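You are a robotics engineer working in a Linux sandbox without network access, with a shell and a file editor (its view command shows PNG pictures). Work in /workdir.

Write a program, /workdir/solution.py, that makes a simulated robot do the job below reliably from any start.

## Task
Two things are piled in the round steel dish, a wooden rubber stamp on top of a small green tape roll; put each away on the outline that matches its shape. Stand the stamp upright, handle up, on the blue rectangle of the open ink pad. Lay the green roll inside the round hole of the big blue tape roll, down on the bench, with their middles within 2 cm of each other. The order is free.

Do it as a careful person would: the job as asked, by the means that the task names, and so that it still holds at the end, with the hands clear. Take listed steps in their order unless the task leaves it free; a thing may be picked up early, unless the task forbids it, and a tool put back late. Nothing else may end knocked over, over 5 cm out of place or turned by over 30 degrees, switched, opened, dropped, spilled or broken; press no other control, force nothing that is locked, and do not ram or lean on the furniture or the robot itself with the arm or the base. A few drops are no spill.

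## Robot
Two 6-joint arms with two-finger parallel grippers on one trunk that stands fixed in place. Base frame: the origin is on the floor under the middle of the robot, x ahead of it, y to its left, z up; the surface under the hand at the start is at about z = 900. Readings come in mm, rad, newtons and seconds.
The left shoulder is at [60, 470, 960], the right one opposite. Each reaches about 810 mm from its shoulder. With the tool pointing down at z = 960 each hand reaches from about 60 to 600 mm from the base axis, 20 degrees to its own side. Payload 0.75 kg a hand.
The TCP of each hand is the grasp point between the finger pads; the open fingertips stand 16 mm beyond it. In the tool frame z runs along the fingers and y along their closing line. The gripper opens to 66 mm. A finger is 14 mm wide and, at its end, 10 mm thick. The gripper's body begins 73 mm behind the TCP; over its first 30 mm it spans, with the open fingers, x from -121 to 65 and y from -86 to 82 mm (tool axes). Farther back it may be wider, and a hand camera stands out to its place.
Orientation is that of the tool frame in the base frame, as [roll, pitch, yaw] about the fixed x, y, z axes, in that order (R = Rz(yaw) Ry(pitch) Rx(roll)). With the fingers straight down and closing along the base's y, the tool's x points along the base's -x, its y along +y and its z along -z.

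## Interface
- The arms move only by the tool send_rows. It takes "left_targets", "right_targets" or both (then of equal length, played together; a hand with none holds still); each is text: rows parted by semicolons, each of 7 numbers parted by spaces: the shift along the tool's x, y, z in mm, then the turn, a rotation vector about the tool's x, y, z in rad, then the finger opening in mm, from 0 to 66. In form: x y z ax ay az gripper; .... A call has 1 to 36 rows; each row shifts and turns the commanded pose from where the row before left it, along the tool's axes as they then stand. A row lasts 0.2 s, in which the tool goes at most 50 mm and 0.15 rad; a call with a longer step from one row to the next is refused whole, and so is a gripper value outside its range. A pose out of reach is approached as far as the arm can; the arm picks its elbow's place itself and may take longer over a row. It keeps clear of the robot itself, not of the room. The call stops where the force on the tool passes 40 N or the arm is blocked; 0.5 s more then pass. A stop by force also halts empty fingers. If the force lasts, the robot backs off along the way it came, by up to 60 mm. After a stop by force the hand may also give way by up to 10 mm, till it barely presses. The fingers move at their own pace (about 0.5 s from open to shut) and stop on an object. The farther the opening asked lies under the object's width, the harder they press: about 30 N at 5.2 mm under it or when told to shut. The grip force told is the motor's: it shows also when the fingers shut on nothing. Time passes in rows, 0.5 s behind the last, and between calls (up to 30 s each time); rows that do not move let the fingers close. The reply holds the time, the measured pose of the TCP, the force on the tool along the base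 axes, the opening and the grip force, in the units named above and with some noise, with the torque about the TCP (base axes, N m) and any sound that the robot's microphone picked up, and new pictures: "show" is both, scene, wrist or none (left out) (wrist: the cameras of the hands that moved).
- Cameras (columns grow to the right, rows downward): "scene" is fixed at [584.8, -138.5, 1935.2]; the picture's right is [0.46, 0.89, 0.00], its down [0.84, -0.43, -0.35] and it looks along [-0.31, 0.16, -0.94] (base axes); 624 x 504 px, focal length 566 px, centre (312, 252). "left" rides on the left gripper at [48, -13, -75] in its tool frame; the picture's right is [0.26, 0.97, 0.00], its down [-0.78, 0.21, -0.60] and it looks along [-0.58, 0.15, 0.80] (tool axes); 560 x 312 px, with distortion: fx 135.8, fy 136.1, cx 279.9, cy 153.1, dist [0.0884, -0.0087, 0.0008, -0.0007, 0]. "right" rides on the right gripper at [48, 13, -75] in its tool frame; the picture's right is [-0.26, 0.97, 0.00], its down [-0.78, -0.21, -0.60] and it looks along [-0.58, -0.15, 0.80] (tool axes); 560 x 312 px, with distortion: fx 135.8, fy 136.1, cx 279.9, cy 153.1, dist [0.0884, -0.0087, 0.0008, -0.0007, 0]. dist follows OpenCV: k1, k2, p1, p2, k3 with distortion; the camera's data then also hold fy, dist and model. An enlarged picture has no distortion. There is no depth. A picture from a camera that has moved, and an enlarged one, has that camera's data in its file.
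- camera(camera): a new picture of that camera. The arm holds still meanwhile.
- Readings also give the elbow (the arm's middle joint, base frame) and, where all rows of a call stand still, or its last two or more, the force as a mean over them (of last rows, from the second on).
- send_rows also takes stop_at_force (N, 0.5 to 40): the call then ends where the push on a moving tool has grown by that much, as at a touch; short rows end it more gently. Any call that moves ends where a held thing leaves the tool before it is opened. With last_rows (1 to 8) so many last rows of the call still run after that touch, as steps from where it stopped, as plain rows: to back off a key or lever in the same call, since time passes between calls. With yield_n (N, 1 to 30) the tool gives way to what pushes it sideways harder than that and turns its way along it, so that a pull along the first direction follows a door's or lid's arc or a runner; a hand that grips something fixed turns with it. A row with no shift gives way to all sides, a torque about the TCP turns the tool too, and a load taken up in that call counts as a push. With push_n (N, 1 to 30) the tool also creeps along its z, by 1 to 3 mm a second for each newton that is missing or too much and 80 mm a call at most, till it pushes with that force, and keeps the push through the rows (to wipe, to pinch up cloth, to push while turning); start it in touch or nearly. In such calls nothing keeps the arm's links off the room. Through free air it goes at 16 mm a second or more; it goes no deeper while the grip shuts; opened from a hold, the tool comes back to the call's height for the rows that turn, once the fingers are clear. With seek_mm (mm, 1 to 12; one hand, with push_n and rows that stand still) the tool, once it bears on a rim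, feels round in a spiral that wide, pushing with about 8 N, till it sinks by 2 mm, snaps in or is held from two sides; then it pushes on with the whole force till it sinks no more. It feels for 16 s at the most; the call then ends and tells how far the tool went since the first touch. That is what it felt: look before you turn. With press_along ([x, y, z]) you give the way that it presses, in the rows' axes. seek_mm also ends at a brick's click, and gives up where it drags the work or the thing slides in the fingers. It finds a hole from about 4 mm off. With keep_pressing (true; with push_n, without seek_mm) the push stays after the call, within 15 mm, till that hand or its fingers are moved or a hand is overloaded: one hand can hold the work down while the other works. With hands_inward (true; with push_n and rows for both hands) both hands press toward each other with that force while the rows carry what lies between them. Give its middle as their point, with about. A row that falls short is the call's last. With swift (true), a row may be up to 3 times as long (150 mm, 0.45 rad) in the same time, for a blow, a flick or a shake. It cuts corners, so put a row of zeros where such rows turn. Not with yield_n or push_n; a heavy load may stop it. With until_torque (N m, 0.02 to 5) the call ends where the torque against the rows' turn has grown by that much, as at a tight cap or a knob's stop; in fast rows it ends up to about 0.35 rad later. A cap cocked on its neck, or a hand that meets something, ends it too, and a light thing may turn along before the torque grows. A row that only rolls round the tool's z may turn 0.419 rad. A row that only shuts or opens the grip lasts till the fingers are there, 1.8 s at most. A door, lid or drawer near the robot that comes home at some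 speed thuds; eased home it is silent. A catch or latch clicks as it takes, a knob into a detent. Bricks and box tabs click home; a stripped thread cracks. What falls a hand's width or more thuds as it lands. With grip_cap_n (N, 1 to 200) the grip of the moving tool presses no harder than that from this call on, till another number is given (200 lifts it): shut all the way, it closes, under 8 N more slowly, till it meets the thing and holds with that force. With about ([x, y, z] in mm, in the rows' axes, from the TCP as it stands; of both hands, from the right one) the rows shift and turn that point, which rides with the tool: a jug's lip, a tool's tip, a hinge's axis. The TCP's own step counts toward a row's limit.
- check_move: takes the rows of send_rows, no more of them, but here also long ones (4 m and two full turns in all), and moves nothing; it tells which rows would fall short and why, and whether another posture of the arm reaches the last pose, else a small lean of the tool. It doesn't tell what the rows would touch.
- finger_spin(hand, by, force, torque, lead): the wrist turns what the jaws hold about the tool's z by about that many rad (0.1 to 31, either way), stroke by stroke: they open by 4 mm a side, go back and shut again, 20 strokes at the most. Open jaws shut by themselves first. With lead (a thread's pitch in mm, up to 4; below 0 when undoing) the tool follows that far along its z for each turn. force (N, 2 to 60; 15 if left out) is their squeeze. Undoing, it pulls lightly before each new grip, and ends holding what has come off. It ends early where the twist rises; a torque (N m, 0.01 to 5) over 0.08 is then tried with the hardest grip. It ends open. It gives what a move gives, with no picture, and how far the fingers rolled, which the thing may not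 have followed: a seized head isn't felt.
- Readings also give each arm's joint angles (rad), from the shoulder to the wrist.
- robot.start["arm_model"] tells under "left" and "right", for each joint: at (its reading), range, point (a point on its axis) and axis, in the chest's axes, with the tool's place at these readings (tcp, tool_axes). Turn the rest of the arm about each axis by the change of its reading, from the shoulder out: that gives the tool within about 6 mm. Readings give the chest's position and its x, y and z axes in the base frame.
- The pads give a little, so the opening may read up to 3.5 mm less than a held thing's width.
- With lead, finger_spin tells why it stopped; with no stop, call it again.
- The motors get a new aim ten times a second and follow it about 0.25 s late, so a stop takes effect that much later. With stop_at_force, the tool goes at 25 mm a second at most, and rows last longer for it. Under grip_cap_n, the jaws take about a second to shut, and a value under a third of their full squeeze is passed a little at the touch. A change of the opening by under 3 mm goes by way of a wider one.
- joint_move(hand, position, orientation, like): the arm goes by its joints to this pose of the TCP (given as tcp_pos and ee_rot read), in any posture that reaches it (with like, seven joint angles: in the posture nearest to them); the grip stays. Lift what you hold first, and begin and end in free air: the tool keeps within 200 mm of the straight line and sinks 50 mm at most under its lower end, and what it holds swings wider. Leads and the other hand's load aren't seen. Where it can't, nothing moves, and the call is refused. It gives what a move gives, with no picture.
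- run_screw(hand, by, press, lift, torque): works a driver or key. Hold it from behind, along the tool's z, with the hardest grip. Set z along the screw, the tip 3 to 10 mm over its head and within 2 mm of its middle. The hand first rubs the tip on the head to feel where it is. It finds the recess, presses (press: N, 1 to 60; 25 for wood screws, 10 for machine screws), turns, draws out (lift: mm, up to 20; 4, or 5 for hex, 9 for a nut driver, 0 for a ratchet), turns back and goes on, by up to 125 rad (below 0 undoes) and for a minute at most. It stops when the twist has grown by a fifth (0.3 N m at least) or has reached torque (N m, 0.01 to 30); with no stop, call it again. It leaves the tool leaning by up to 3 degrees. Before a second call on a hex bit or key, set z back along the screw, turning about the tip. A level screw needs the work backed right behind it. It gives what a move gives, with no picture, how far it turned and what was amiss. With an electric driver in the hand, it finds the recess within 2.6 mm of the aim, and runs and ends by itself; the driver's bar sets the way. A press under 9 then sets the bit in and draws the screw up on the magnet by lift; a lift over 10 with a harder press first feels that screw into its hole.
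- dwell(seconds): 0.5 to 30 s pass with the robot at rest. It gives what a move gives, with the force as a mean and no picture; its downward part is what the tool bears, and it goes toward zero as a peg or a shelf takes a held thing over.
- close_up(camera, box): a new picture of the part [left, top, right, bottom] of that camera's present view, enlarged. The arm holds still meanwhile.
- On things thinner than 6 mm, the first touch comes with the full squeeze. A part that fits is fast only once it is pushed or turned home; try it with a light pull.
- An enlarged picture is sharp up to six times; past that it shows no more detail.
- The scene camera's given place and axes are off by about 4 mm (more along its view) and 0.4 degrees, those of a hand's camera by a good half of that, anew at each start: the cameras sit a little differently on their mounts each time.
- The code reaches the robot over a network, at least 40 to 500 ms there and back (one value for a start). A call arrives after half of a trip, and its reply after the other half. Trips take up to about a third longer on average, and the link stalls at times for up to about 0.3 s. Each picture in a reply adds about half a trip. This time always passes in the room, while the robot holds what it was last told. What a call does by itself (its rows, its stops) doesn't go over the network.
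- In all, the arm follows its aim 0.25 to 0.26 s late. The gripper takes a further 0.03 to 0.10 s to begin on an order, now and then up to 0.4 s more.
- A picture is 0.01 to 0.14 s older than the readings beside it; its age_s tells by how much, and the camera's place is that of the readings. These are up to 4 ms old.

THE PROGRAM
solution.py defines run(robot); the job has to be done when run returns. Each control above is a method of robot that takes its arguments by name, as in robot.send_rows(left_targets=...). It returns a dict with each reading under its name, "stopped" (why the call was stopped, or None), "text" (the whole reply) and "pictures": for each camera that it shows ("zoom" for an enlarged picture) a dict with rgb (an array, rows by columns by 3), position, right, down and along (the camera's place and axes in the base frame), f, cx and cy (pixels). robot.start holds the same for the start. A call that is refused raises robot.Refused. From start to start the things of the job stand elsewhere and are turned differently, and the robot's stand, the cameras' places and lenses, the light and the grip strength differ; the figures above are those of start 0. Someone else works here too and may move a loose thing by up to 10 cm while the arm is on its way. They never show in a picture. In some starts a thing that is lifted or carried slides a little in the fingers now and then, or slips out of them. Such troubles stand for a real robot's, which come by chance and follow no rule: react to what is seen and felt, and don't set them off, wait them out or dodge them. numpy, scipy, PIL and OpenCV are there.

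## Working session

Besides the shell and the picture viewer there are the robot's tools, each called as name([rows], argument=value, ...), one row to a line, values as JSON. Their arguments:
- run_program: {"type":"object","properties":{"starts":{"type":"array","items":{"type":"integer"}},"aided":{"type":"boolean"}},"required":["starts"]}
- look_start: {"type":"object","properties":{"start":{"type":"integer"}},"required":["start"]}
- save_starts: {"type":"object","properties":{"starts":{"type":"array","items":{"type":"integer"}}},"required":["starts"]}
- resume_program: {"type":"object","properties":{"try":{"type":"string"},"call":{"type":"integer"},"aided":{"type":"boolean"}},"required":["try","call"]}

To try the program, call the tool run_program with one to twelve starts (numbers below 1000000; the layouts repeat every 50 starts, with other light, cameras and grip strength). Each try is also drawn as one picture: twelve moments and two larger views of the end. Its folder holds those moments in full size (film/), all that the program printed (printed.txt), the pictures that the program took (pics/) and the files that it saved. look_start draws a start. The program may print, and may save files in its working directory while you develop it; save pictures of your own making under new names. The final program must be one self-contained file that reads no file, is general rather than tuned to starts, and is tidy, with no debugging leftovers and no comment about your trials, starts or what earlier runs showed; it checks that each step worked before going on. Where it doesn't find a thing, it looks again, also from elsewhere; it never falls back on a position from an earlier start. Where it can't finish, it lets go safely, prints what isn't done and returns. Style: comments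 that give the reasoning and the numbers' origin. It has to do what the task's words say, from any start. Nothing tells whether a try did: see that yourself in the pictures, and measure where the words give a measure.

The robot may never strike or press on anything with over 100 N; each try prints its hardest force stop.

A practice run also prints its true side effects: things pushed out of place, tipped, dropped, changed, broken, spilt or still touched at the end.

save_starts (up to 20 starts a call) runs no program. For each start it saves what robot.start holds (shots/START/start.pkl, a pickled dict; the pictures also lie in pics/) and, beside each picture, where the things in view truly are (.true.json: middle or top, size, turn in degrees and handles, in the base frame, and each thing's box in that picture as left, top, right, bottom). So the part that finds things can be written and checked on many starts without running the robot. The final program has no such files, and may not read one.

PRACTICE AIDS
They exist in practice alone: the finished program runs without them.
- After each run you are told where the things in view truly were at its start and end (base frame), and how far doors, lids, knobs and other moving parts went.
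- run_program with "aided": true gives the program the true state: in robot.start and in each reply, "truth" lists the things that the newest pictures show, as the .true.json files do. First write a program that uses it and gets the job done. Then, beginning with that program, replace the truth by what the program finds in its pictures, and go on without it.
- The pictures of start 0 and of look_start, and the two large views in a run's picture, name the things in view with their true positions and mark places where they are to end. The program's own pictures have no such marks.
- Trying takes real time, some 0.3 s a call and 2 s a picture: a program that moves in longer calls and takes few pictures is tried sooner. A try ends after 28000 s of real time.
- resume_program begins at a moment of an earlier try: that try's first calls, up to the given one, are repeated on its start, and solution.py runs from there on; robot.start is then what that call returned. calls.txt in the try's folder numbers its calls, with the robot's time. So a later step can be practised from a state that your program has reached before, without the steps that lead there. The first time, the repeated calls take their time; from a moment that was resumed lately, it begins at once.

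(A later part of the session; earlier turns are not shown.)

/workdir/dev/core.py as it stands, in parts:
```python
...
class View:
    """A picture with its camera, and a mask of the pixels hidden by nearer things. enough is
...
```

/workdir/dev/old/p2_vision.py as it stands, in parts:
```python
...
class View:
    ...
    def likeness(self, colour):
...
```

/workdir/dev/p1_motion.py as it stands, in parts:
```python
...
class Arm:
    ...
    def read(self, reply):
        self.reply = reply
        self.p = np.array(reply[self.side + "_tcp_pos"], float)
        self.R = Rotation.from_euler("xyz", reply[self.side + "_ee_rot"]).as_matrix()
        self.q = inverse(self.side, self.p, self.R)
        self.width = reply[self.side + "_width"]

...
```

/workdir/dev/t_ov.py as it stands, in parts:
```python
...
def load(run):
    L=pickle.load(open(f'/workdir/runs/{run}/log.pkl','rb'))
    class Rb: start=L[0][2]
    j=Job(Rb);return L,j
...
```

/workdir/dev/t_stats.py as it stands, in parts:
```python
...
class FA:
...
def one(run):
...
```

run_program(starts=[14,15,17,18,19,22,23,24,25,26], aided=true)

```text
start 14: the program ran to its end; ended at 116 s after 74 calls; force stops 0; side effects: none; picture: runs/013_start14/film.png
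truly, at the start (base frame, mm): rubber stamp middle [417.0, 50.0, 965.0], turned -90.0 degrees; ink pad top [393.0, -127.0, 914.0], turned 176.0 degrees; insulating tape middle [417.0, 50.0, 916.0], turned -90.0 degrees; white front bench middle [590.0, 235.0, 885.0], turned -90.0 degrees; masking tape middle [281.0, 261.0, 912.0], turned -90.0 degrees; ink pad middle [391.0, -163.0, 908.0], turned 176.0 degrees; steel sample dish middle [417.0, 50.0, 925.0], turned -90.0 degrees; cup lid middle [560.0, -205.0, 1004.0], turned -85.0 degrees; plastic cup middle [560.0, -205.0, 953.0], turned -85.0 degrees; plastic cup middle [555.0, -300.0, 953.0], turned -65.0 degrees; plastic cup middle [642.0, 270.0, 953.0], turned -105.0 degrees
truly, at the end (base frame, mm): rubber stamp middle [394.0, -126.0, 953.0], turned 176.0 degrees; ink pad top [393.0, -127.0, 914.0], turned 176.0 degrees; insulating tape middle [284.0, 258.0, 909.0], turned -52.0 degrees; white front bench middle [590.0, 235.0, 885.0], turned -90.0 degrees; masking tape middle [281.0, 261.0, 912.0], turned -90.0 degrees; plastic cup middle [555.0, -300.0, 953.0], turned -65.0 degrees; ink pad middle [391.0, -163.0, 908.0], turned 176.0 degrees; cup lid middle [560.0, -205.0, 1004.0], turned -85.0 degrees
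truly, parts that move: green test key slides from 0 (shut) to 3 (open) mm: -0 at the start, -0 to -0 on the way, -0 at the end; yellow reset key slides from 0 (shut) to 3 (open) mm: -0 at the start, -0 to -0 on the way, -0 at the end; blue find part key slides from 0 (shut) to 3 (open) mm: -0 at the start, -0 to -0 on the way, -0 at the end; green belt on key slides from 0 (shut) to 3 (open) mm: -0 at the start, -0 to -0 on the way, -0 at the end; black forward key slides from 0 (shut) to 3 (open) mm: -0 at the start, -0 to -0 on the way, -0 at the end; red belt off key slides from 0 (shut) to 3 (open) mm: -0 at the start, -0 to -0 on the way, -0 at the end; white back key slides from 0 (shut) to 3 (open) mm: -0 at the start, -0 to -0 on the way, -0 at the end; feed handwheel turns from 0 (shut) to 360 (open) degrees: -0 at the start, -0 to -0 on the way, -0 at the end
Done: the stamp stands on the ink pad and the green roll lies in the blue roll.

start 15: the program ran to its end; ended at 123 s after 98 calls; force stops 0; side effects: none; picture: runs/013_start15/film.png
truly, at the start (base frame, mm): rubber stamp middle [412.0, 50.0, 965.0], turned -90.0 degrees; ink pad top [385.0, -162.0, 914.0], turned 163.0 degrees; insulating tape middle [412.0, 50.0, 916.0], turned -90.0 degrees; white front bench middle [590.0, 235.0, 885.0], turned -90.0 degrees; steel sample dish middle [412.0, 50.0, 925.0], turned -90.0 degrees; plastic cup middle [555.0, -300.0, 953.0], turned -65.0 degrees; ink pad middle [375.0, -197.0, 908.0], turned 163.0 degrees; cup lid middle [560.0, -205.0, 1004.0], turned -85.0 degrees; plastic cup middle [560.0, -205.0, 953.0], turned -85.0 degrees; masking tape middle [504.0, 373.0, 912.0], turned -90.0 degrees
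truly, at the end (base frame, mm): rubber stamp middle [386.0, -161.0, 953.0], turned 165.0 degrees; ink pad top [386.0, -162.0, 914.0], turned 163.0 degrees; insulating tape middle [506.0, 377.0, 909.0], turned -45.0 degrees; white front bench middle [590.0, 235.0, 885.0], turned -90.0 degrees; masking tape middle [504.0, 373.0, 912.0], turned -90.0 degrees; ink pad middle [375.0, -197.0, 908.0], turned 163.0 degrees; plastic cup middle [555.0, -300.0, 953.0], turned -65.0 degrees; cup lid middle [560.0, -205.0, 1004.0], turned -85.0 degrees; green test key middle [630.0, 450.0, 947.0], slid to -0.0 (shut 0.0, open 3.0)
truly, parts that move: green belt on key slides from 0 (shut) to 3 (open) mm: -0 at the start, -0 to -0 on the way, -0 at the end; yellow reset key slides from 0 (shut) to 3 (open) mm: -0 at the start, -0 to -0 on the way, -0 at the end; red belt off key slides from 0 (shut) to 3 (open) mm: -0 at the start, -0 to -0 on the way, -0 at the end; blue find part key slides from 0 (shut) to 3 (open) mm: -0 at the start, -0 to -0 on the way, -0 at the end; black forward key slides from 0 (shut) to 3 (open) mm: -0 at the start, -0 to -0 on the way, -0 at the end; white back key slides from 0 (shut) to 3 (open) mm: -0 at the start, -0 to -0 on the way, -0 at the end; feed handwheel turns from 0 (shut) to 360 (open) degrees: -0 at the start, -0 to -0 on the way, -0 at the end; red emergency stop button slides from 0 (shut) to 6 (open) mm: 0 at the start, 0 to 0 on the way, 0 at the end
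Done: the stamp stands on the ink pad and the green roll lies in the blue roll.

start 17: the program ran to its end; ended at 202 s after 125 calls; force stops 0; side effects: tape was dropped, not set down; picture: runs/013_start17/film.png
truly, at the start (base frame, mm): rubber stamp middle [463.0, -50.0, 965.0], turned -90.0 degrees; ink pad top [334.0, -298.0, 914.0], turned -160.0 degrees; insulating tape middle [463.0, -50.0, 916.0], turned -90.0 degrees; white front bench middle [640.0, 135.0, 885.0], turned -90.0 degrees; masking tape middle [364.0, 277.0, 912.0], turned -90.0 degrees; ink pad middle [347.0, -332.0, 908.0], turned -160.0 degrees; steel sample dish middle [463.0, -50.0, 925.0], turned -90.0 degrees; cup lid middle [610.0, -305.0, 1004.0], turned -85.0 degrees; plastic cup middle [610.0, -305.0, 953.0], turned -85.0 degrees
truly, at the end (base frame, mm): rubber stamp middle [337.0, -298.0, 953.0], turned -160.0 degrees; ink pad top [335.0, -298.0, 914.0], turned -160.0 degrees; insulating tape middle [362.0, 278.0, 909.0], turned -73.0 degrees; white front bench middle [640.0, 135.0, 885.0], turned -90.0 degrees; ink pad middle [347.0, -332.0, 908.0], turned -160.0 degrees; masking tape middle [362.0, 282.0, 912.0], turned -91.0 degrees; plastic cup middle [605.0, -400.0, 953.0], turned -65.0 degrees; cup lid middle [610.0, -305.0, 1004.0], turned -85.0 degrees; plastic cup middle [610.0, -305.0, 953.0], turned -85.0 degrees
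truly, parts that move: yellow reset key slides from 0 (shut) to 3 (open) mm: -0 at the start, -0 to -0 on the way, -0 at the end; blue find part key slides from 0 (shut) to 3 (open) mm: -0 at the start, -0 to -0 on the way, -0 at the end; black forward key slides from 0 (shut) to 3 (open) mm: -0 at the start, -0 to -0 on the way, -0 at the end; red belt off key slides from 0 (shut) to 3 (open) mm: -0 at the start, -0 to -0 on the way, -0 at the end; white back key slides from 0 (shut) to 3 (open) mm: -0 at the start, -0 to -0 on the way, -0 at the end; red main switch turns from -90 (shut) to 0 (open) degrees: 0 at the start, 0 to 0 on the way, 0 at the end; red emergency stop button slides from 0 (shut) to 6 (open) mm: 0 at the start, 0 to 0 on the way, 0 at the end; black mode switch turns from 0 (shut) to 60 (open) degrees: 0 at the start, 0 to 0 on the way, 0 at the end
Setback: a pose is out of reach.
Done: the stamp stands on the ink pad and the green roll lies in the blue roll.

start 18: the program ran to its end; ended at 101 s after 72 calls; force stops 0; side effects: none; picture: runs/013_start18/film.png
truly, at the start (base frame, mm): rubber stamp middle [311.0, 0.0, 965.0], turned -90.0 degrees; ink pad top [358.0, -208.0, 914.0], turned 149.0 degrees; insulating tape middle [311.0, 0.0, 916.0], turned -90.0 degrees; white front bench middle [590.0, 185.0, 885.0], turned -90.0 degrees; steel sample dish middle [311.0, 0.0, 925.0], turned -90.0 degrees; ink pad middle [339.0, -239.0, 908.0], turned 149.0 degrees; masking tape middle [282.0, 334.0, 912.0], turned -90.0 degrees; plastic cup middle [536.0, 220.0, 953.0], turned -105.0 degrees; cup lid middle [560.0, -255.0, 1004.0], turned -85.0 degrees; plastic cup middle [560.0, -255.0, 953.0], turned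 -85.0 degrees; cracked cup middle [621.0, 300.0, 953.0], turned -85.0 degrees; plastic cup middle [555.0, -350.0, 953.0], turned -65.0 degrees; green test key middle [630.0, 400.0, 947.0], slid to -0.0 (shut 0.0, open 3.0)
truly, at the end (base frame, mm): rubber stamp middle [357.0, -209.0, 953.0], turned -32.0 degrees; ink pad top [358.0, -208.0, 914.0], turned 149.0 degrees; insulating tape middle [284.0, 331.0, 909.0], turned -100.0 degrees; white front bench middle [590.0, 185.0, 885.0], turned -90.0 degrees; masking tape middle [282.0, 334.0, 912.0], turned -90.0 degrees; ink pad middle [339.0, -239.0, 908.0], turned 149.0 degrees; plastic cup middle [555.0, -350.0, 953.0], turned -65.0 degrees; cup lid middle [560.0, -255.0, 1004.0], turned -85.0 degrees; plastic cup middle [536.0, 220.0, 953.0], turned -105.0 degrees; plastic cup middle [560.0, -255.0, 953.0], turned -85.0 degrees; green test key middle [630.0, 400.0, 947.0], slid to -0.0 (shut 0.0, open 3.0); cracked cup middle [621.0, 300.0, 953.0], turned -85.0 degrees
truly, parts that move: green test key slides from 0 (shut) to 3 (open) mm: -0 at the start, -0 to -0 on the way, -0 at the end; yellow reset key slides from 0 (shut) to 3 (open) mm: -0 at the start, -0 to -0 on the way, -0 at the end; blue find part key slides from 0 (shut) to 3 (open) mm: -0 at the start, -0 to -0 on the way, -0 at the end; black forward key slides from 0 (shut) to 3 (open) mm: -0 at the start, -0 to -0 on the way, -0 at the end; white back key slides from 0 (shut) to 3 (open) mm: -0 at the start, -0 to -0 on the way, -0 at the end; red belt off key slides from 0 (shut) to 3 (open) mm: -0 at the start, -0 to -0 on the way, -0 at the end; green belt on key slides from 0 (shut) to 3 (open) mm: -0 at the start, -0 to -0 on the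 way, -0 at the end; top drawer slides from 0 (shut) to 360 (open) mm: 0 at the start, 0 to 0 on the way, 0 at the end
Done: the stamp stands on the ink pad and the green roll lies in the blue roll.

start 19: the program ran to its end; ended at 90 s after 70 calls; force stops 0; side effects: none; picture: runs/013_start19/film.png
truly, at the start (base frame, mm): rubber stamp middle [360.0, 35.0, 965.0], turned -90.0 degrees; ink pad top [402.0, -294.0, 914.0], turned -20.0 degrees; insulating tape middle [360.0, 35.0, 916.0], turned -90.0 degrees; white front bench middle [590.0, 185.0, 885.0], turned -90.0 degrees; steel sample dish middle [360.0, 35.0, 925.0], turned -90.0 degrees; masking tape middle [319.0, 411.0, 912.0], turned -90.0 degrees; ink pad middle [414.0, -260.0, 908.0], turned -20.0 degrees; plastic cup middle [555.0, -350.0, 953.0], turned -65.0 degrees; plastic cup middle [585.0, 255.0, 953.0], turned -105.0 degrees; cup lid middle [560.0, -255.0, 1004.0], turned -85.0 degrees; plastic cup middle [560.0, -255.0, 953.0], turned -85.0 degrees; green test key middle [630.0, 400.0, 947.0], slid to -0.0 (shut 0.0, open 3.0)
truly, at the end (base frame, mm): rubber stamp middle [402.0, -294.0, 953.0], turned 159.0 degrees; insulating tape middle [319.0, 407.0, 909.0], turned -81.0 degrees; white front bench middle [590.0, 185.0, 885.0], turned -90.0 degrees; masking tape middle [319.0, 411.0, 912.0], turned -90.0 degrees; ink pad middle [414.0, -260.0, 908.0], turned -20.0 degrees; plastic cup middle [555.0, -350.0, 953.0], turned -65.0 degrees; cup lid middle [560.0, -255.0, 1004.0], turned -85.0 degrees; plastic cup middle [560.0, -255.0, 953.0], turned -85.0 degrees; green test key middle [630.0, 400.0, 947.0], slid to -0.0 (shut 0.0, open 3.0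); plastic cup middle [585.0, 255.0, 953.0], turned -105.0 degrees
truly, parts that move: green test key slides from 0 (shut) to 3 (open) mm: -0 at the start, -0 to -0 on the way, -0 at the end; yellow reset key slides from 0 (shut) to 3 (open) mm: -0 at the start, -0 to -0 on the way, -0 at the end; blue find part key slides from 0 (shut) to 3 (open) mm: -0 at the start, -0 to -0 on the way, -0 at the end; black forward key slides from 0 (shut) to 3 (open) mm: -0 at the start, -0 to -0 on the way, -0 at the end; green belt on key slides from 0 (shut) to 3 (open) mm: -0 at the start, -0 to -0 on the way, -0 at the end; white back key slides from 0 (shut) to 3 (open) mm: -0 at the start, -0 to -0 on the way, -0 at the end; red belt off key slides from 0 (shut) to 3 (open) mm: -0 at the start, -0 to -0 on the way, -0 at the end; feed handwheel turns from 0 (shut) to 360 (open) degrees: -0 at the start, -0 to -0 on the way, -0 at the end
Done: the stamp stands on the ink pad and the green roll lies in the blue roll.

start 22: the program ran to its end; ended at 107 s after 71 calls; force stops 0; side effects: none; picture: runs/013_start22/film.png
truly, at the start (base frame, mm): rubber stamp middle [317.0, 0.0, 965.0], turned -90.0 degrees; ink pad top [407.0, -246.0, 914.0], turned -5.0 degrees; insulating tape middle [317.0, 0.0, 916.0], turned -90.0 degrees; white front bench middle [590.0, 185.0, 885.0], turned -90.0 degrees; steel sample dish middle [317.0, 0.0, 925.0], turned -90.0 degrees; ink pad middle [410.0, -210.0, 908.0], turned -5.0 degrees; masking tape middle [337.0, 275.0, 912.0], turned -90.0 degrees; cup lid middle [560.0, -255.0, 1004.0], turned -85.0 degrees; plastic cup middle [542.0, 220.0, 953.0], turned -105.0 degrees; plastic cup middle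 [560.0, -255.0, 953.0], turned -85.0 degrees; plastic cup middle [555.0, -350.0, 953.0], turned -65.0 degrees
truly, at the end (base frame, mm): rubber stamp middle [407.0, -244.0, 953.0], turned -4.0 degrees; ink pad top [407.0, -246.0, 914.0], turned -4.0 degrees; insulating tape middle [339.0, 271.0, 909.0], turned -57.0 degrees; white front bench middle [590.0, 185.0, 885.0], turned -90.0 degrees; masking tape middle [337.0, 275.0, 912.0], turned -90.0 degrees; ink pad middle [410.0, -210.0, 908.0], turned -4.0 degrees; plastic cup middle [555.0, -350.0, 953.0], turned -65.0 degrees; cup lid middle [560.0, -255.0, 1004.0], turned -85.0 degrees; plastic cup middle [542.0, 220.0, 953.0], turned -105.0 degrees; plastic cup middle [560.0, -255.0, 953.0], turned -85.0 degrees; green test key middle [630.0, 400.0, 947.0], slid to -0.0 (shut 0.0, open 3.0)
truly, parts that move: green test key slides from 0 (shut) to 3 (open) mm: -0 at the start, -0 to -0 on the way, -0 at the end; yellow reset key slides from 0 (shut) to 3 (open) mm: -0 at the start, -0 to -0 on the way, -0 at the end; blue find part key slides from 0 (shut) to 3 (open) mm: -0 at the start, -0 to -0 on the way, -0 at the end; black forward key slides from 0 (shut) to 3 (open) mm: -0 at the start, -0 to -0 on the way, -0 at the end; red belt off key slides from 0 (shut) to 3 (open) mm: -0 at the start, -0 to -0 on the way, -0 at the end; white back key slides from 0 (shut) to 3 (open) mm: -0 at the start, -0 to -0 on the way, -0 at the end; red main switch turns from -90 (shut) to 0 (open) degrees: 0 at the start, 0 to 0 on the way, 0 at the end
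Done: the stamp stands on the ink pad and the green roll lies in the blue roll.

start 23: the program ran to its end; ended at 102 s after 70 calls; force stops 0; side effects: none; picture: runs/013_start23/film.png
truly, at the start (base frame, mm): rubber stamp middle [419.0, 50.0, 965.0], turned -90.0 degrees; ink pad top [408.0, -236.0, 914.0], turned 129.0 degrees; insulating tape middle [419.0, 50.0, 916.0], turned -90.0 degrees; white front bench middle [590.0, 235.0, 885.0], turned -90.0 degrees; steel sample dish middle [419.0, 50.0, 925.0], turned -90.0 degrees; ink pad middle [380.0, -259.0, 908.0], turned 129.0 degrees; plastic cup middle [555.0, -300.0, 953.0], turned -65.0 degrees; masking tape middle [520.0, 310.0, 912.0], turned -90.0 degrees; cup lid middle [560.0, -205.0, 1004.0], turned -85.0 degrees; plastic cup middle [560.0, -205.0, 953.0], turned -85.0 degrees
truly, at the end (base frame, mm): rubber stamp middle [408.0, -234.0, 953.0], turned -51.0 degrees; insulating tape middle [523.0, 308.0, 909.0], turned -37.0 degrees; white front bench middle [590.0, 235.0, 885.0], turned -90.0 degrees; ink pad middle [380.0, -259.0, 908.0], turned 129.0 degrees; masking tape middle [520.0, 310.0, 912.0], turned -90.0 degrees; plastic cup middle [555.0, -300.0, 953.0], turned -65.0 degrees; cup lid middle [560.0, -205.0, 1004.0], turned -85.0 degrees; green test key middle [630.0, 450.0, 947.0], slid to -0.0 (shut 0.0, open 3.0)
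truly, parts that move: green test key slides from 0 (shut) to 3 (open) mm: -0 at the start, -0 to -0 on the way, -0 at the end; yellow reset key slides from 0 (shut) to 3 (open) mm: -0 at the start, -0 to -0 on the way, -0 at the end; green belt on key slides from 0 (shut) to 3 (open) mm: -0 at the start, -0 to -0 on the way, -0 at the end; blue find part key slides from 0 (shut) to 3 (open) mm: -0 at the start, -0 to -0 on the way, -0 at the end; red belt off key slides from 0 (shut) to 3 (open) mm: -0 at the start, -0 to -0 on the way, -0 at the end; black forward key slides from 0 (shut) to 3 (open) mm: -0 at the start, -0 to -0 on the way, -0 at the end; white back key slides from 0 (shut) to 3 (open) mm: -0 at the start, -0 to -0 on the way, -0 at the end; feed handwheel turns from 0 (shut) to 360 (open) degrees: -0 at the start, -0 to -0 on the way, -0 at the end
Done: the stamp stands on the ink pad and the green roll lies in the blue roll.

start 24: the program ran to its end; ended at 118 s after 71 calls; force stops 0; side effects: none; picture: runs/013_start24/film.png
truly, at the start (base frame, mm): rubber stamp middle [360.0, 34.0, 965.0], turned -90.0 degrees; ink pad top [381.0, -277.0, 914.0], turned 124.0 degrees; insulating tape middle [360.0, 34.0, 916.0], turned -90.0 degrees; white front bench middle [590.0, 185.0, 885.0], turned -90.0 degrees; steel sample dish middle [360.0, 34.0, 925.0], turned -90.0 degrees; ink pad middle [351.0, -297.0, 908.0], turned 124.0 degrees; cup lid middle [560.0, -255.0, 1004.0], turned -85.0 degrees; masking tape middle [430.0, 346.0, 912.0], turned -90.0 degrees; plastic cup middle [560.0, -255.0, 953.0], turned -85.0 degrees; plastic cup middle [585.0, 254.0, 953.0], turned -105.0 degrees; plastic cup middle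 [555.0, -350.0, 953.0], turned -65.0 degrees
truly, at the end (base frame, mm): rubber stamp middle [383.0, -276.0, 953.0], turned -56.0 degrees; insulating tape middle [432.0, 347.0, 909.0], turned -16.0 degrees; white front bench middle [590.0, 185.0, 885.0], turned -90.0 degrees; masking tape middle [430.0, 346.0, 912.0], turned -90.0 degrees; ink pad middle [351.0, -297.0, 908.0], turned 124.0 degrees; plastic cup middle [555.0, -350.0, 953.0], turned -65.0 degrees; cup lid middle [560.0, -255.0, 1004.0], turned -85.0 degrees; plastic cup middle [560.0, -255.0, 953.0], turned -85.0 degrees; green test key middle [630.0, 400.0, 947.0], slid to -0.0 (shut 0.0, open 3.0); plastic cup middle [585.0, 254.0, 953.0], turned -105.0 degrees
truly, parts that move: green test key slides from 0 (shut) to 3 (open) mm: -0 at the start, -0 to -0 on the way, -0 at the end; yellow reset key slides from 0 (shut) to 3 (open) mm: -0 at the start, -0 to -0 on the way, -0 at the end; blue find part key slides from 0 (shut) to 3 (open) mm: -0 at the start, -0 to -0 on the way, -0 at the end; black forward key slides from 0 (shut) to 3 (open) mm: -0 at the start, -0 to -0 on the way, -0 at the end; white back key slides from 0 (shut) to 3 (open) mm: -0 at the start, -0 to -0 on the way, -0 at the end; red belt off key slides from 0 (shut) to 3 (open) mm: -0 at the start, -0 to -0 on the way, -0 at the end; red main switch turns from -90 (shut) to 0 (open) degrees: 0 at the start, 0 to 0 on the way, 0 at the end; green belt on key slides from 0 (shut) to 3 (open) mm: -0 at the start, -0 to -0 on the way, -0 at the end
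Done: the stamp stands on the ink pad and the green roll lies in the blue roll.

start 25: the program ran to its end; ended at 115 s after 72 calls; force stops 0; side effects: none; picture: runs/013_start25/film.png
truly, at the start (base frame, mm): rubber stamp middle [410.0, 21.0, 965.0], turned -90.0 degrees; ink pad top [476.0, -243.0, 914.0], turned 79.0 degrees; insulating tape middle [410.0, 21.0, 916.0], turned -90.0 degrees; white front bench middle [640.0, 235.0, 885.0], turned -90.0 degrees; steel sample dish middle [410.0, 21.0, 925.0], turned -90.0 degrees; ink pad middle [440.0, -236.0, 908.0], turned 79.0 degrees; masking tape middle [504.0, 254.0, 912.0], turned -90.0 degrees; cup lid middle [610.0, -205.0, 1004.0], turned -85.0 degrees; plastic cup middle [610.0, -205.0, 953.0], turned -85.0 degrees; plastic cup middle [605.0, -300.0, 953.0], turned -65.0 degrees; plastic cup middle [635.0, 241.0, 953.0], turned -105.0 degrees
truly, at the end (base frame, mm): rubber stamp middle [479.0, -240.0, 953.0], turned -100.0 degrees; insulating tape middle [503.0, 255.0, 909.0], turned -34.0 degrees; white front bench middle [640.0, 235.0, 885.0], turned -90.0 degrees; ink pad middle [440.0, -236.0, 908.0], turned 79.0 degrees; masking tape middle [504.0, 254.0, 912.0], turned -90.0 degrees; plastic cup middle [605.0, -300.0, 953.0], turned -65.0 degrees
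truly, parts that move: green belt on key slides from 0 (shut) to 3 (open) mm: -0 at the start, -0 to -0 on the way, -0 at the end; yellow reset key slides from 0 (shut) to 3 (open) mm: -0 at the start, -0 to -0 on the way, -0 at the end; red belt off key slides from 0 (shut) to 3 (open) mm: -0 at the start, -0 to -0 on the way, -0 at the end; blue find part key slides from 0 (shut) to 3 (open) mm: -0 at the start, -0 to -0 on the way, -0 at the end; black forward key slides from 0 (shut) to 3 (open) mm: -0 at the start, -0 to -0 on the way, -0 at the end; feed handwheel turns from 0 (shut) to 360 (open) degrees: -0 at the start, -0 to -0 on the way, -0 at the end; red emergency stop button slides from 0 (shut) to 6 (open) mm: 0 at the start, 0 to 0 on the way, 0 at the end; white back key slides from 0 (shut) to 3 (open) mm: -0 at the start, -0 to -0 on the way, -0 at the end
Done: the stamp stands on the ink pad and the green roll lies in the blue roll.

start 26: the program ran to its end; ended at 103 s after 74 calls; force stops 0; side effects: none; picture: runs/013_start26/film.png
truly, at the start (base frame, mm): rubber stamp middle [367.0, 0.0, 965.0], turned -90.0 degrees; ink pad top [447.0, -167.0, 914.0], turned 154.0 degrees; insulating tape middle [367.0, 0.0, 916.0], turned -90.0 degrees; white front bench middle [640.0, 185.0, 885.0], turned -90.0 degrees; masking tape middle [321.0, 314.0, 912.0], turned -90.0 degrees; steel sample dish middle [367.0, 0.0, 925.0], turned -90.0 degrees; ink pad middle [431.0, -200.0, 908.0], turned 154.0 degrees; plastic cup middle [592.0, 220.0, 953.0], turned -105.0 degrees; cup lid middle [610.0, -255.0, 1004.0], turned -85.0 degrees; plastic cup middle [610.0, -255.0, 953.0], turned -85.0 degrees; cracked cup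 middle [677.0, 300.0, 953.0], turned -85.0 degrees
truly, at the end (base frame, mm): rubber stamp middle [446.0, -165.0, 953.0], turned -25.0 degrees; ink pad top [447.0, -167.0, 914.0], turned 154.0 degrees; insulating tape middle [322.0, 312.0, 909.0], turned -37.0 degrees; white front bench middle [640.0, 185.0, 885.0], turned -90.0 degrees; masking tape middle [321.0, 314.0, 912.0], turned -90.0 degrees; ink pad middle [431.0, -200.0, 908.0], turned 154.0 degrees; plastic cup middle [605.0, -350.0, 953.0], turned -65.0 degrees; cup lid middle [610.0, -255.0, 1004.0], turned -85.0 degrees
truly, parts that move: yellow reset key slides from 0 (shut) to 3 (open) mm: -0 at the start, -0 to -0 on the way, -0 at the end; blue find part key slides from 0 (shut) to 3 (open) mm: -0 at the start, -0 to -0 on the way, -0 at the end; green belt on key slides from 0 (shut) to 3 (open) mm: -0 at the start, -0 to -0 on the way, -0 at the end; black forward key slides from 0 (shut) to 3 (open) mm: -0 at the start, -0 to -0 on the way, -0 at the end; red belt off key slides from 0 (shut) to 3 (open) mm: -0 at the start, -0 to -0 on the way, -0 at the end; white back key slides from 0 (shut) to 3 (open) mm: -0 at the start, -0 to -0 on the way, -0 at the end; red emergency stop button slides from 0 (shut) to 6 (open) mm: 0 at the start, 0 to 0 on the way, 0 at the end; top drawer slides from 0 (shut) to 360 (open) mm: 0 at the start, 0 to 0 on the way, 0 at the end
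Done: the stamp stands on the ink pad and the green roll lies in the blue roll.
```

```bash
cd /workdir; dev/v 013_start17 24 70 "ink pad\|rubber" | grep -v "ink pad\|rubber\|steel"; grep -n "^#.* l t" runs/013_start17/dev.txt | tail -32 | cut -c1-120; echo; dev/v 013_start15 1 90 TRUE | grep -E "survey|is_home|plan|!!|creep"
```

```text
 > creep 1.2
 > attempt stamp
 > is_home stamp True
 > survey blue roll scene [353 274 899]:1.00/0
 > locate blue roll p [353.9 274.7 899.2] yaw 2 tip 0.3 ax 21 E [ 0. 0. -0.] s 1.00
 > survey green roll scene [452 -51 905]:0.99/1
 > locate green roll p [452.1 -51.1 905.8] yaw 0 tip 0.6 ax -42 s 0.99
 > plan left h9 lean 30 toward -53 nose -53 -> [353.9 274.7 899.2] blue roll
 > follow green roll p [464.7 -53.4 906.7] yaw 3 tip 0.1 ax -121 E [-0.5 0.5 0. ] s 0.71
 > follow green roll p [463.4 -50.2 905.1] yaw 2 tip 0.2 ax -75 E [0.4 1.2 0.8] s 0.71
 > follow green roll p [463.2 -50.8 905.2] yaw 0 tip 0.1 ax -57 E [0.5 1. 0.6] s 0.65
 > creep 0.2
 TRUE insulating tape [460, -48, 987] -87 2
 > see_load handle [ 0.9 -0.2 9.6] axis [-26.4 0.2 -50.8]
 TRUE insulating tape [335, 298, 991] -87 2
 > see_load handle [ 0.8 -0.1 9.5] axis [-25.4 0.5 -51.4]
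 > follow blue roll p [364.3 277.1 899.9] yaw 0 tip 0 ax -27 E [-0. -0.2 0. ] s 0.60
 TRUE insulating tape [365, 281, 947] -87 0
 > see_load handle [ 0.9 -0. 8.9] axis [-25.7 0.2 -51.2]
 > follow None
 TRUE insulating tape [461, -50, 978] -86 3
 > see_load handle [0.6 0.1 9.7] axis [-24.5 -0. -51.8]
 TRUE insulating tape [461, -51, 978] -86 3
 > survey blue roll scene [353 274 899]:0.97/0
 TRUE insulating tape [329, 295, 991] -72 2
 > see_load handle [ 0.9 -0.4 9.7] axis [-23.1 0.8 -52.4]
 > follow blue roll p [364.4 277.6 900. ] yaw -1 tip 0 ax -142 E [ 0. -0.1 0.1] s 0.64
 TRUE insulating tape [366, 279, 945] -72 1
 > see_load handle [ 1. -0.3 9.3] axis [-23.4 0.4 -52.3]
 > follow None
 TRUE insulating tape [458, -51, 978] -86 5
 > see_load handle [0.6 0.2 9.8] axis [-22.6 0.3 -52.7]
 TRUE insulating tape [458, -52, 978] -86 5
 > survey blue roll scene [353 274 899]:0.97/0
 TRUE insulating tape [333, 284, 996] -58 1
 > see_load handle [ 0.7 -0.3 10.5] axis [-21.6 0.9 -53.1]
 > follow blue roll p [364.9 277.9 899.9] yaw -1 tip 0.1 ax -177 E [0.1 0.1 0.2] s 0.72
 TRUE insulating tape [365, 281, 944] -59 1
 > see_load handle [ 1. 0. 10.1] axis [-21.7 0.5 -53. ]
 > follow None
 TRUE insulating tape [460, -51, 978] -86 7
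 > see_load handle [ 0.9 0.2 10.2] axis [-20.8 0.1 -53.4]
 TRUE insulating tape [460, -51, 977] -86 7
 > survey blue roll scene [353 274 899]:0.97/0
 TRUE insulating tape [331, 284, 992] -59 1
 > see_load handle [ 1. 0. 10.3] axis [-19.9 0.9 -53.7]
 > follow blue roll p [364.5 278.1 899.9] yaw -1 tip 0.1 ax -179 E [0.1 0.1 0.1] s 0.72
 TRUE insulating tape [366, 280, 947] -59 2
 > see_load handle [ 1.1 -0.1 10.1] axis [-20.2 0.9 -53.6]
 > follow None
 TRUE insulating tape [460, -50, 977] -86 8
 > see_load handle [ 0.8 -0. 10.2] axis [-19.3 0.9 -53.9]
 TRUE insulating tape [460, -51, 977] -86 9
 > survey blue roll scene [353 274 899]:0.97/0
 !! place a pose is out of reach
 !! place a pose is out of reach
 !! place a pose is out of reach
 !! place the green roll cannot be set down as it sits in the fingers
 !! place a pose is out of reach
 !! place a pose is out of reach
 !! place the green roll cannot be set down as it sits in the fingers
 !! place a pose is out of reach
 !! place a pose is out of reach
 TRUE insulating tape [461, -54, 916] -78 0
 > set_aside 
 !! attempt a pose is out of reach
229:#83 l t 139.7 rows 1 p [457.4, -50.4, 982.5] F [-16  23  -7] w 0.0 25.0 
231:#84 l t 141.3 rows 5 p [442.8, -36.6, 1012.6] F [ 21 -26   6] w 0.0 24.9 
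232:#85 l t 142.4 rows 2 p [442.0, -36.5, 1045.5] F [-18  26 -11] w 0.0 24.9 
235:#86 l t 146.2 rows 15 p [250.4, 450.9, 1159.8] F [ 0 -1 -9] w 66.0 0.1 
253:#94 l t 153.8 rows 17 p [428.4, 14.6, 1031.3] F [-16  16  -8] w 66.0 0.1 
257:#95 l t 156.6 rows 3 p [449.4, -19.3, 982.4] F [-16  17  -4] w 66.0 0.1 
261:#96 l t 159.3 rows 1 p [454.6, -33.0, 955.8] F [-11  12  -1] w 66.0 0.1 
265:#97 l t 163.0 rows 1 p [455.6, -35.5, 956.4] F [ 5 -4  5] w 0.1 23.2 
266:#98 l t 164.0 rows 2 p [456.5, -39.6, 942.7] F [-17  19  -1] w 0.1 22.9 
267:#99 l t 165.0 rows 1 p [456.9, -44.3, 934.0] F [-18  21  -4] w 0.1 23.0 
268:#100 l t 165.8 rows 1 p [457.1, -45.2, 931.3] F [-18  20  -2] w 0.1 23.2 
269:#101 l t 166.7 rows 1 p [457.1, -46.5, 927.4] F [-15  18   0] w 0.1 23.1 
270:#102 l t 167.5 rows 1 p [457.9, -47.6, 924.3] F [-16  19  -1] w 0.1 22.6 
272:#103 l t 174.0 rows 1 p [457.3, -48.6, 925.4] F [-2  3  0] w 11.3 0.1 
275:#104 l t 175.9 rows 6 p [457.0, -46.8, 992.1] F [-21  24  -8] w 11.2 0.2 
278:#105 l t 180.6 rows 19 p [339.9, 308.6, 1002.8] F [12 -4  1] w 11.3 0.1 
284:#106 l t 182.8 rows 3 p [361.2, 282.4, 957.2] F [-11   4  -2] w 11.2 0.1 
290:#107 l t 184.3 rows 1 p [361.7, 282.1, 948.6] F [ 3 -1  6] w 12.5 0.1 
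292:#108 l t 185.2 rows 1 p [361.4, 281.2, 945.3] F [3 0 7] w 12.3 0.1 
294:#109 l t 186.0 rows 1 p [363.1, 280.4, 941.8] F [-3  2  4] w 12.2 0.0 
296:#110 l t 186.9 rows 1 p [361.9, 280.7, 935.2] F [2 0 7] w 12.2 0.1 
298:#111 l t 187.9 rows 1 p [362.4, 280.4, 932.5] F [-7  4  1] w 11.9 0.0 
300:#112 l t 188.8 rows 1 p [363.0, 280.1, 928.5] F [3 0 6] w 11.9 0.1 
302:#113 l t 189.6 rows 1 p [362.2, 280.2, 923.6] F [2 0 6] w 11.9 0.2 
304:#114 l t 190.4 rows 1 p [362.8, 280.3, 920.4] F [-3  2  5] w 11.8 0.0 
306:#115 l t 191.3 rows 1 p [364.2, 279.4, 920.4] F [ 0  0 13] w 11.8 0.1 
308:#116 l t 192.1 rows 1 p [365.4, 278.7, 920.6] F [ 1  3 20] w 11.8 0.0 
311:#117 l t 193.0 rows 1 p [365.9, 277.9, 920.6] F [-1  1 13] w 11.8 0.1 
313:#118 l t 194.1 rows 1 p [366.9, 278.2, 921.0] F [ 1  1 10] w 0.1 23.9 
315:#119 l t 195.5 rows 4 p [360.0, 299.9, 955.7] F [ -2  -1 -10] w 0.1 24.2 
318:#120 l t 196.7 rows 3 p [358.1, 301.2, 1047.4] F [ 0  0 -8] w 0.1 24.2 
321:#121 l t 199.8 rows 12 p [250.4, 448.8, 1151.0] F [ 0  0 -9] w 65.7 0.0 

 > survey ink pad scene [ 381 -172 913]:0.87/0
 > survey stamp scene [409 18 911]:0.92/1
 > plan right h63 lean 23 toward 54 nose 54 -> [ 381.9 -172.5 913.3] ink pad
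 > plan right h63 lean 33 toward 56 nose 56 -> [ 381.9 -172.5 913.3] ink pad
 > creep 1.3
 > creep 0.9
 > survey ink pad scene [ 382 -172 913]:0.64/0 [ 382 -172 913]:0.63/0 [ 139 -432 914]:0.26/0
 > is_home stamp True
 > survey blue roll scene 
 > survey blue roll left 
 > survey blue roll scene 
 > survey blue roll left 
 > survey blue roll scene 
 > survey blue roll left [500 372 898]:0.97/0
 > survey blue roll scene 
 > survey green roll scene [409 48 910]:0.48/0 [ 577 -340 905]:0.19/0 [408 48 910]:0.49/0
 > survey green roll left [405 53 904]:0.89/0
 > survey green roll scene [408 46 908]:0.55/0 [408 47 909]:0.56/0 [ 575 -334 907]:0.18/0
 > plan left h9 lean 18 toward -50 nose -50 -> [500.9 372.3 898.9] blue roll
 > creep 0
 > creep -0.8
 > survey ink pad scene [ 382 -172 913]:0.63/0 [ 382 -172 913]:0.63/0 [ 179 -447 914]:0.26/0
 > is_home stamp True
 > survey blue roll scene 
 > survey blue roll left [502 374 900]:0.98/0
 > is_home green roll True
```

```bash
cd /workdir; ls runs/013_start17/pics | grep png | tr '\n' ' '; ls runs/013_start17 | grep ov_ | tr '\n' ' '; sed -n '/#7[0-9] /,/#84/p' runs/013_start17/dev.txt | grep -v "ink pad\|rubber\|steel\|masking\|!!" | cut -c1-120 | tail -24; sed -n '/#104 /,/#107/p' runs/013_start17/dev.txt | cut -c1-150
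```

```text
000_left.png 000_right.png 000_scene.png 004_scene.png 005_scene.png 006_zoom.png 007_scene.png 008_zoom.png 009_right.png 011_right.png 021_right.png 022_right.png 024_right.png 040_scene.png 041_zoom.png 042_scene.png 043_scene.png 044_zoom.png 045_scene.png 046_zoom.png 047_left.png 049_left.png 050_left.png 061_left.png 062_left.png 064_left.png 066_left.png 068_scene.png 069_scene.png 070_zoom.png 072_left.png 074_left.png 076_left.png 078_scene.png 079_scene.png 080_zoom.png 082_left.png 083_left.png 086_left.png 087_scene.png 088_scene.png 089_zoom.png 091_left.png 092_left.png 095_left.png 096_scene.png 097_scene.png 098_zoom.png 105_scene.png 106_zoom.png 107_scene.png 108_scene.png 109_zoom.png 110_scene.png 111_zoom.png 112_left.png 113_left.png 115_left.png 124_left.png 126_left.png 127_left.png 145_scene.png 146_zoom.png 147_scene.png 148_zoom.png ov_005_locatei.png ov_007_locates.png ov_008_follows.png ov_009_follows.png ov_017_held.png ov_018_followi.png ov_018_held.png ov_019_followi.png ov_019_held.png ov_034_locatei.png ov_037_locateb.png ov_039_locateg.png ov_040_followg.png ov_041_followg.png ov_042_followg.png ov_050_held.png ov_051_followb.png ov_051_held.png ov_052_held.png ov_054_held.png ov_057_locateb.png ov_059_followb.png ov_059_held.png ov_060_held.png ov_062_held.png ov_065_locateb.png ov_067_followb.png ov_067_held.png ov_068_held.png ov_070_held.png ov_073_locateb.png ov_075_followb.png ov_075_held.png ov_076_held.png ov_078_held.png ov_081_locateb.png ov_088_locatei.png ov_091_locateb.png ov_093_locateg.png ov_094_followg.png ov_095_followg.png ov_096_followg.png ov_104_held.png ov_105_followb.png ov_105_held.png ov_106_followb.png ov_106_held.png ov_123_locatei.png ov_125_locateb.png    > follow blue roll p [364.5 278.1 899.9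] yaw -1 tip 0.1 ax -179 E [0.1 0.1 0.1] s 0.72
#76 l t 130.4 rows 3 p [364.1, 280.0, 956.9] F [-11   6  -2] w 18.6 0.0 
      TRUE insulating tape [366.0, 280.0, 947.0] -59.0 2
   > see_load handle [ 1.1 -0.1 10.1] axis [-20.2   0.9 -53.6]
   > search wrist blue roll [364 276 899]:0.58/0
   > search wrist blue roll [364 276 899]:0.58/0 [306 352 900]:0.19/0 [293 213 900]:0.19/0 [292 307 899]:-0.09/0
   > follow None
#77 l t 132.2 rows 4 p [364.9, 282.1, 997.6] F [ 0  0 -9] w 18.7 0.2 
      TRUE insulating tape [367.0, 282.0, 988.0] -59.0 2
#78 l t 136.4 rows 18 p [458.0, -48.4, 984.7] F [-19  25  -8] w 18.6 0.0 
      TRUE insulating tape [460.0, -50.0, 977.0] -86.0 8
   > see_load handle [ 0.8 -0.  10.2] axis [-19.3   0.9 -53.9]
#79 camera {'camera': 'scene'}
      TRUE insulating tape [460.0, -51.0, 977.0] -86.0 8
#80 camera {'camera': 'scene'}
#81 close_up {'camera': 'scene', 'box': [407, 123, 570, 255]}
      TRUE insulating tape [460.0, -51.0, 977.0] -86.0 9
   > search zoom blue roll [353 274 899]:0.97/0
   > survey blue roll scene [353 274 899]:0.97/0
#82 l t 138.4 rows 1 p [457.3, -50.1, 983.9] F [-10  13  -2] w 18.7 0.1 
      TRUE insulating tape [459.0, -52.0, 976.0] -87.0 9
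#83 l t 139.7 rows 1 p [457.4, -50.4, 982.5] F [-16  23  -7] w 0.0 25.0 
      TRUE insulating tape [461.0, -54.0, 916.0] -78.0 0
#84 l t 141.3 rows 5 p [442.8, -36.6, 1012.6] F [ 21 -26   6] w 0.0 24.9 
#104 l t 175.9 rows 6 p [457.0, -46.8, 992.1] F [-21  24  -8] w 11.2 0.2 
      TRUE insulating tape [458.0, -50.0, 983.0] -76.0 1
   > see_load handle [ 1.6 -0.5 12.2] axis [-30.3   0.2 -48.7]
#105 l t 180.6 rows 19 p [339.9, 308.6, 1002.8] F [12 -4  1] w 11.3 0.1 
      TRUE insulating tape [342.0, 305.0, 993.0] -73.0 2
   > see_load handle [ 1.3 -0.6 11. ] axis [-28.8   1.2 -49.5]
   > search wrist blue roll [363 276 899]:0.61/0
   > search wrist blue roll [363 276 899]:0.61/0 [336 368 899]:0.18/0 [275 314 899]:0.14/0 [207 240 899]:0.10/0
   > follow blue roll p [363.7 276.7 899.9] yaw 2 tip 0.0 ax 13 E [-0.1 -0.5 -0.2] s 0.61
#106 l t 182.8 rows 3 p [361.2, 282.4, 957.2] F [-11   4  -2] w 11.2 0.1 
      TRUE insulating tape [363.0, 280.0, 947.0] -73.0 1
   > see_load handle [ 1.8 -0.5 11.1] axis [-30.5   0.5 -48.5]
   > search wrist blue roll [363 275 899]:0.65/0
   > search wrist blue roll [363 275 899]:0.65/0 [271 305 899]:0.17/0 [237 238 899]:0.14/0 [321 343 899]:-0.09/0
   > follow blue roll p [363.6 275.7 899.5] yaw 2 tip 0.1 ax 73 E [-0.2 -0.5 -0.7] s 0.64
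#107 l t 184.3 rows 1 p [361.7, 282.1, 948.6] F [ 3 -1  6] w 12.5 0.1 
```

```bash
cd /workdir; cat > dev/t_b.py <<'E'
exec(open('/workdir/dev/t_stats.py').read().split("def one(run)")[0])
cv2.setNumThreads(1)
L=pickle.load(open('/workdir/runs/013_start17/log.pkl','rb'))
rows=[]
for i in (51,52):
    o=L[i][2];v=View(o['pictures']['left'],FA('left',o,None))
    a=v.rgb.astype(np.uint8)[60:312,140:420];b=np.dstack([v.likeness['blue']*255]*3).astype(np.uint8)[60:312,140:420]
    rows+= [a,b]
    print([tuple(np.int32(v.rgb[y,x])) for x,y in ((280,130),(280,150),(240,180),(320,180))])
cv2.imwrite('dev/m.png',cv2.resize(np.hstack(rows),None,fx=1.5,fy=1.5)[...,::-1])
E
python3 dev/t_b.py >/dev/null
```

```text
(no output)
```

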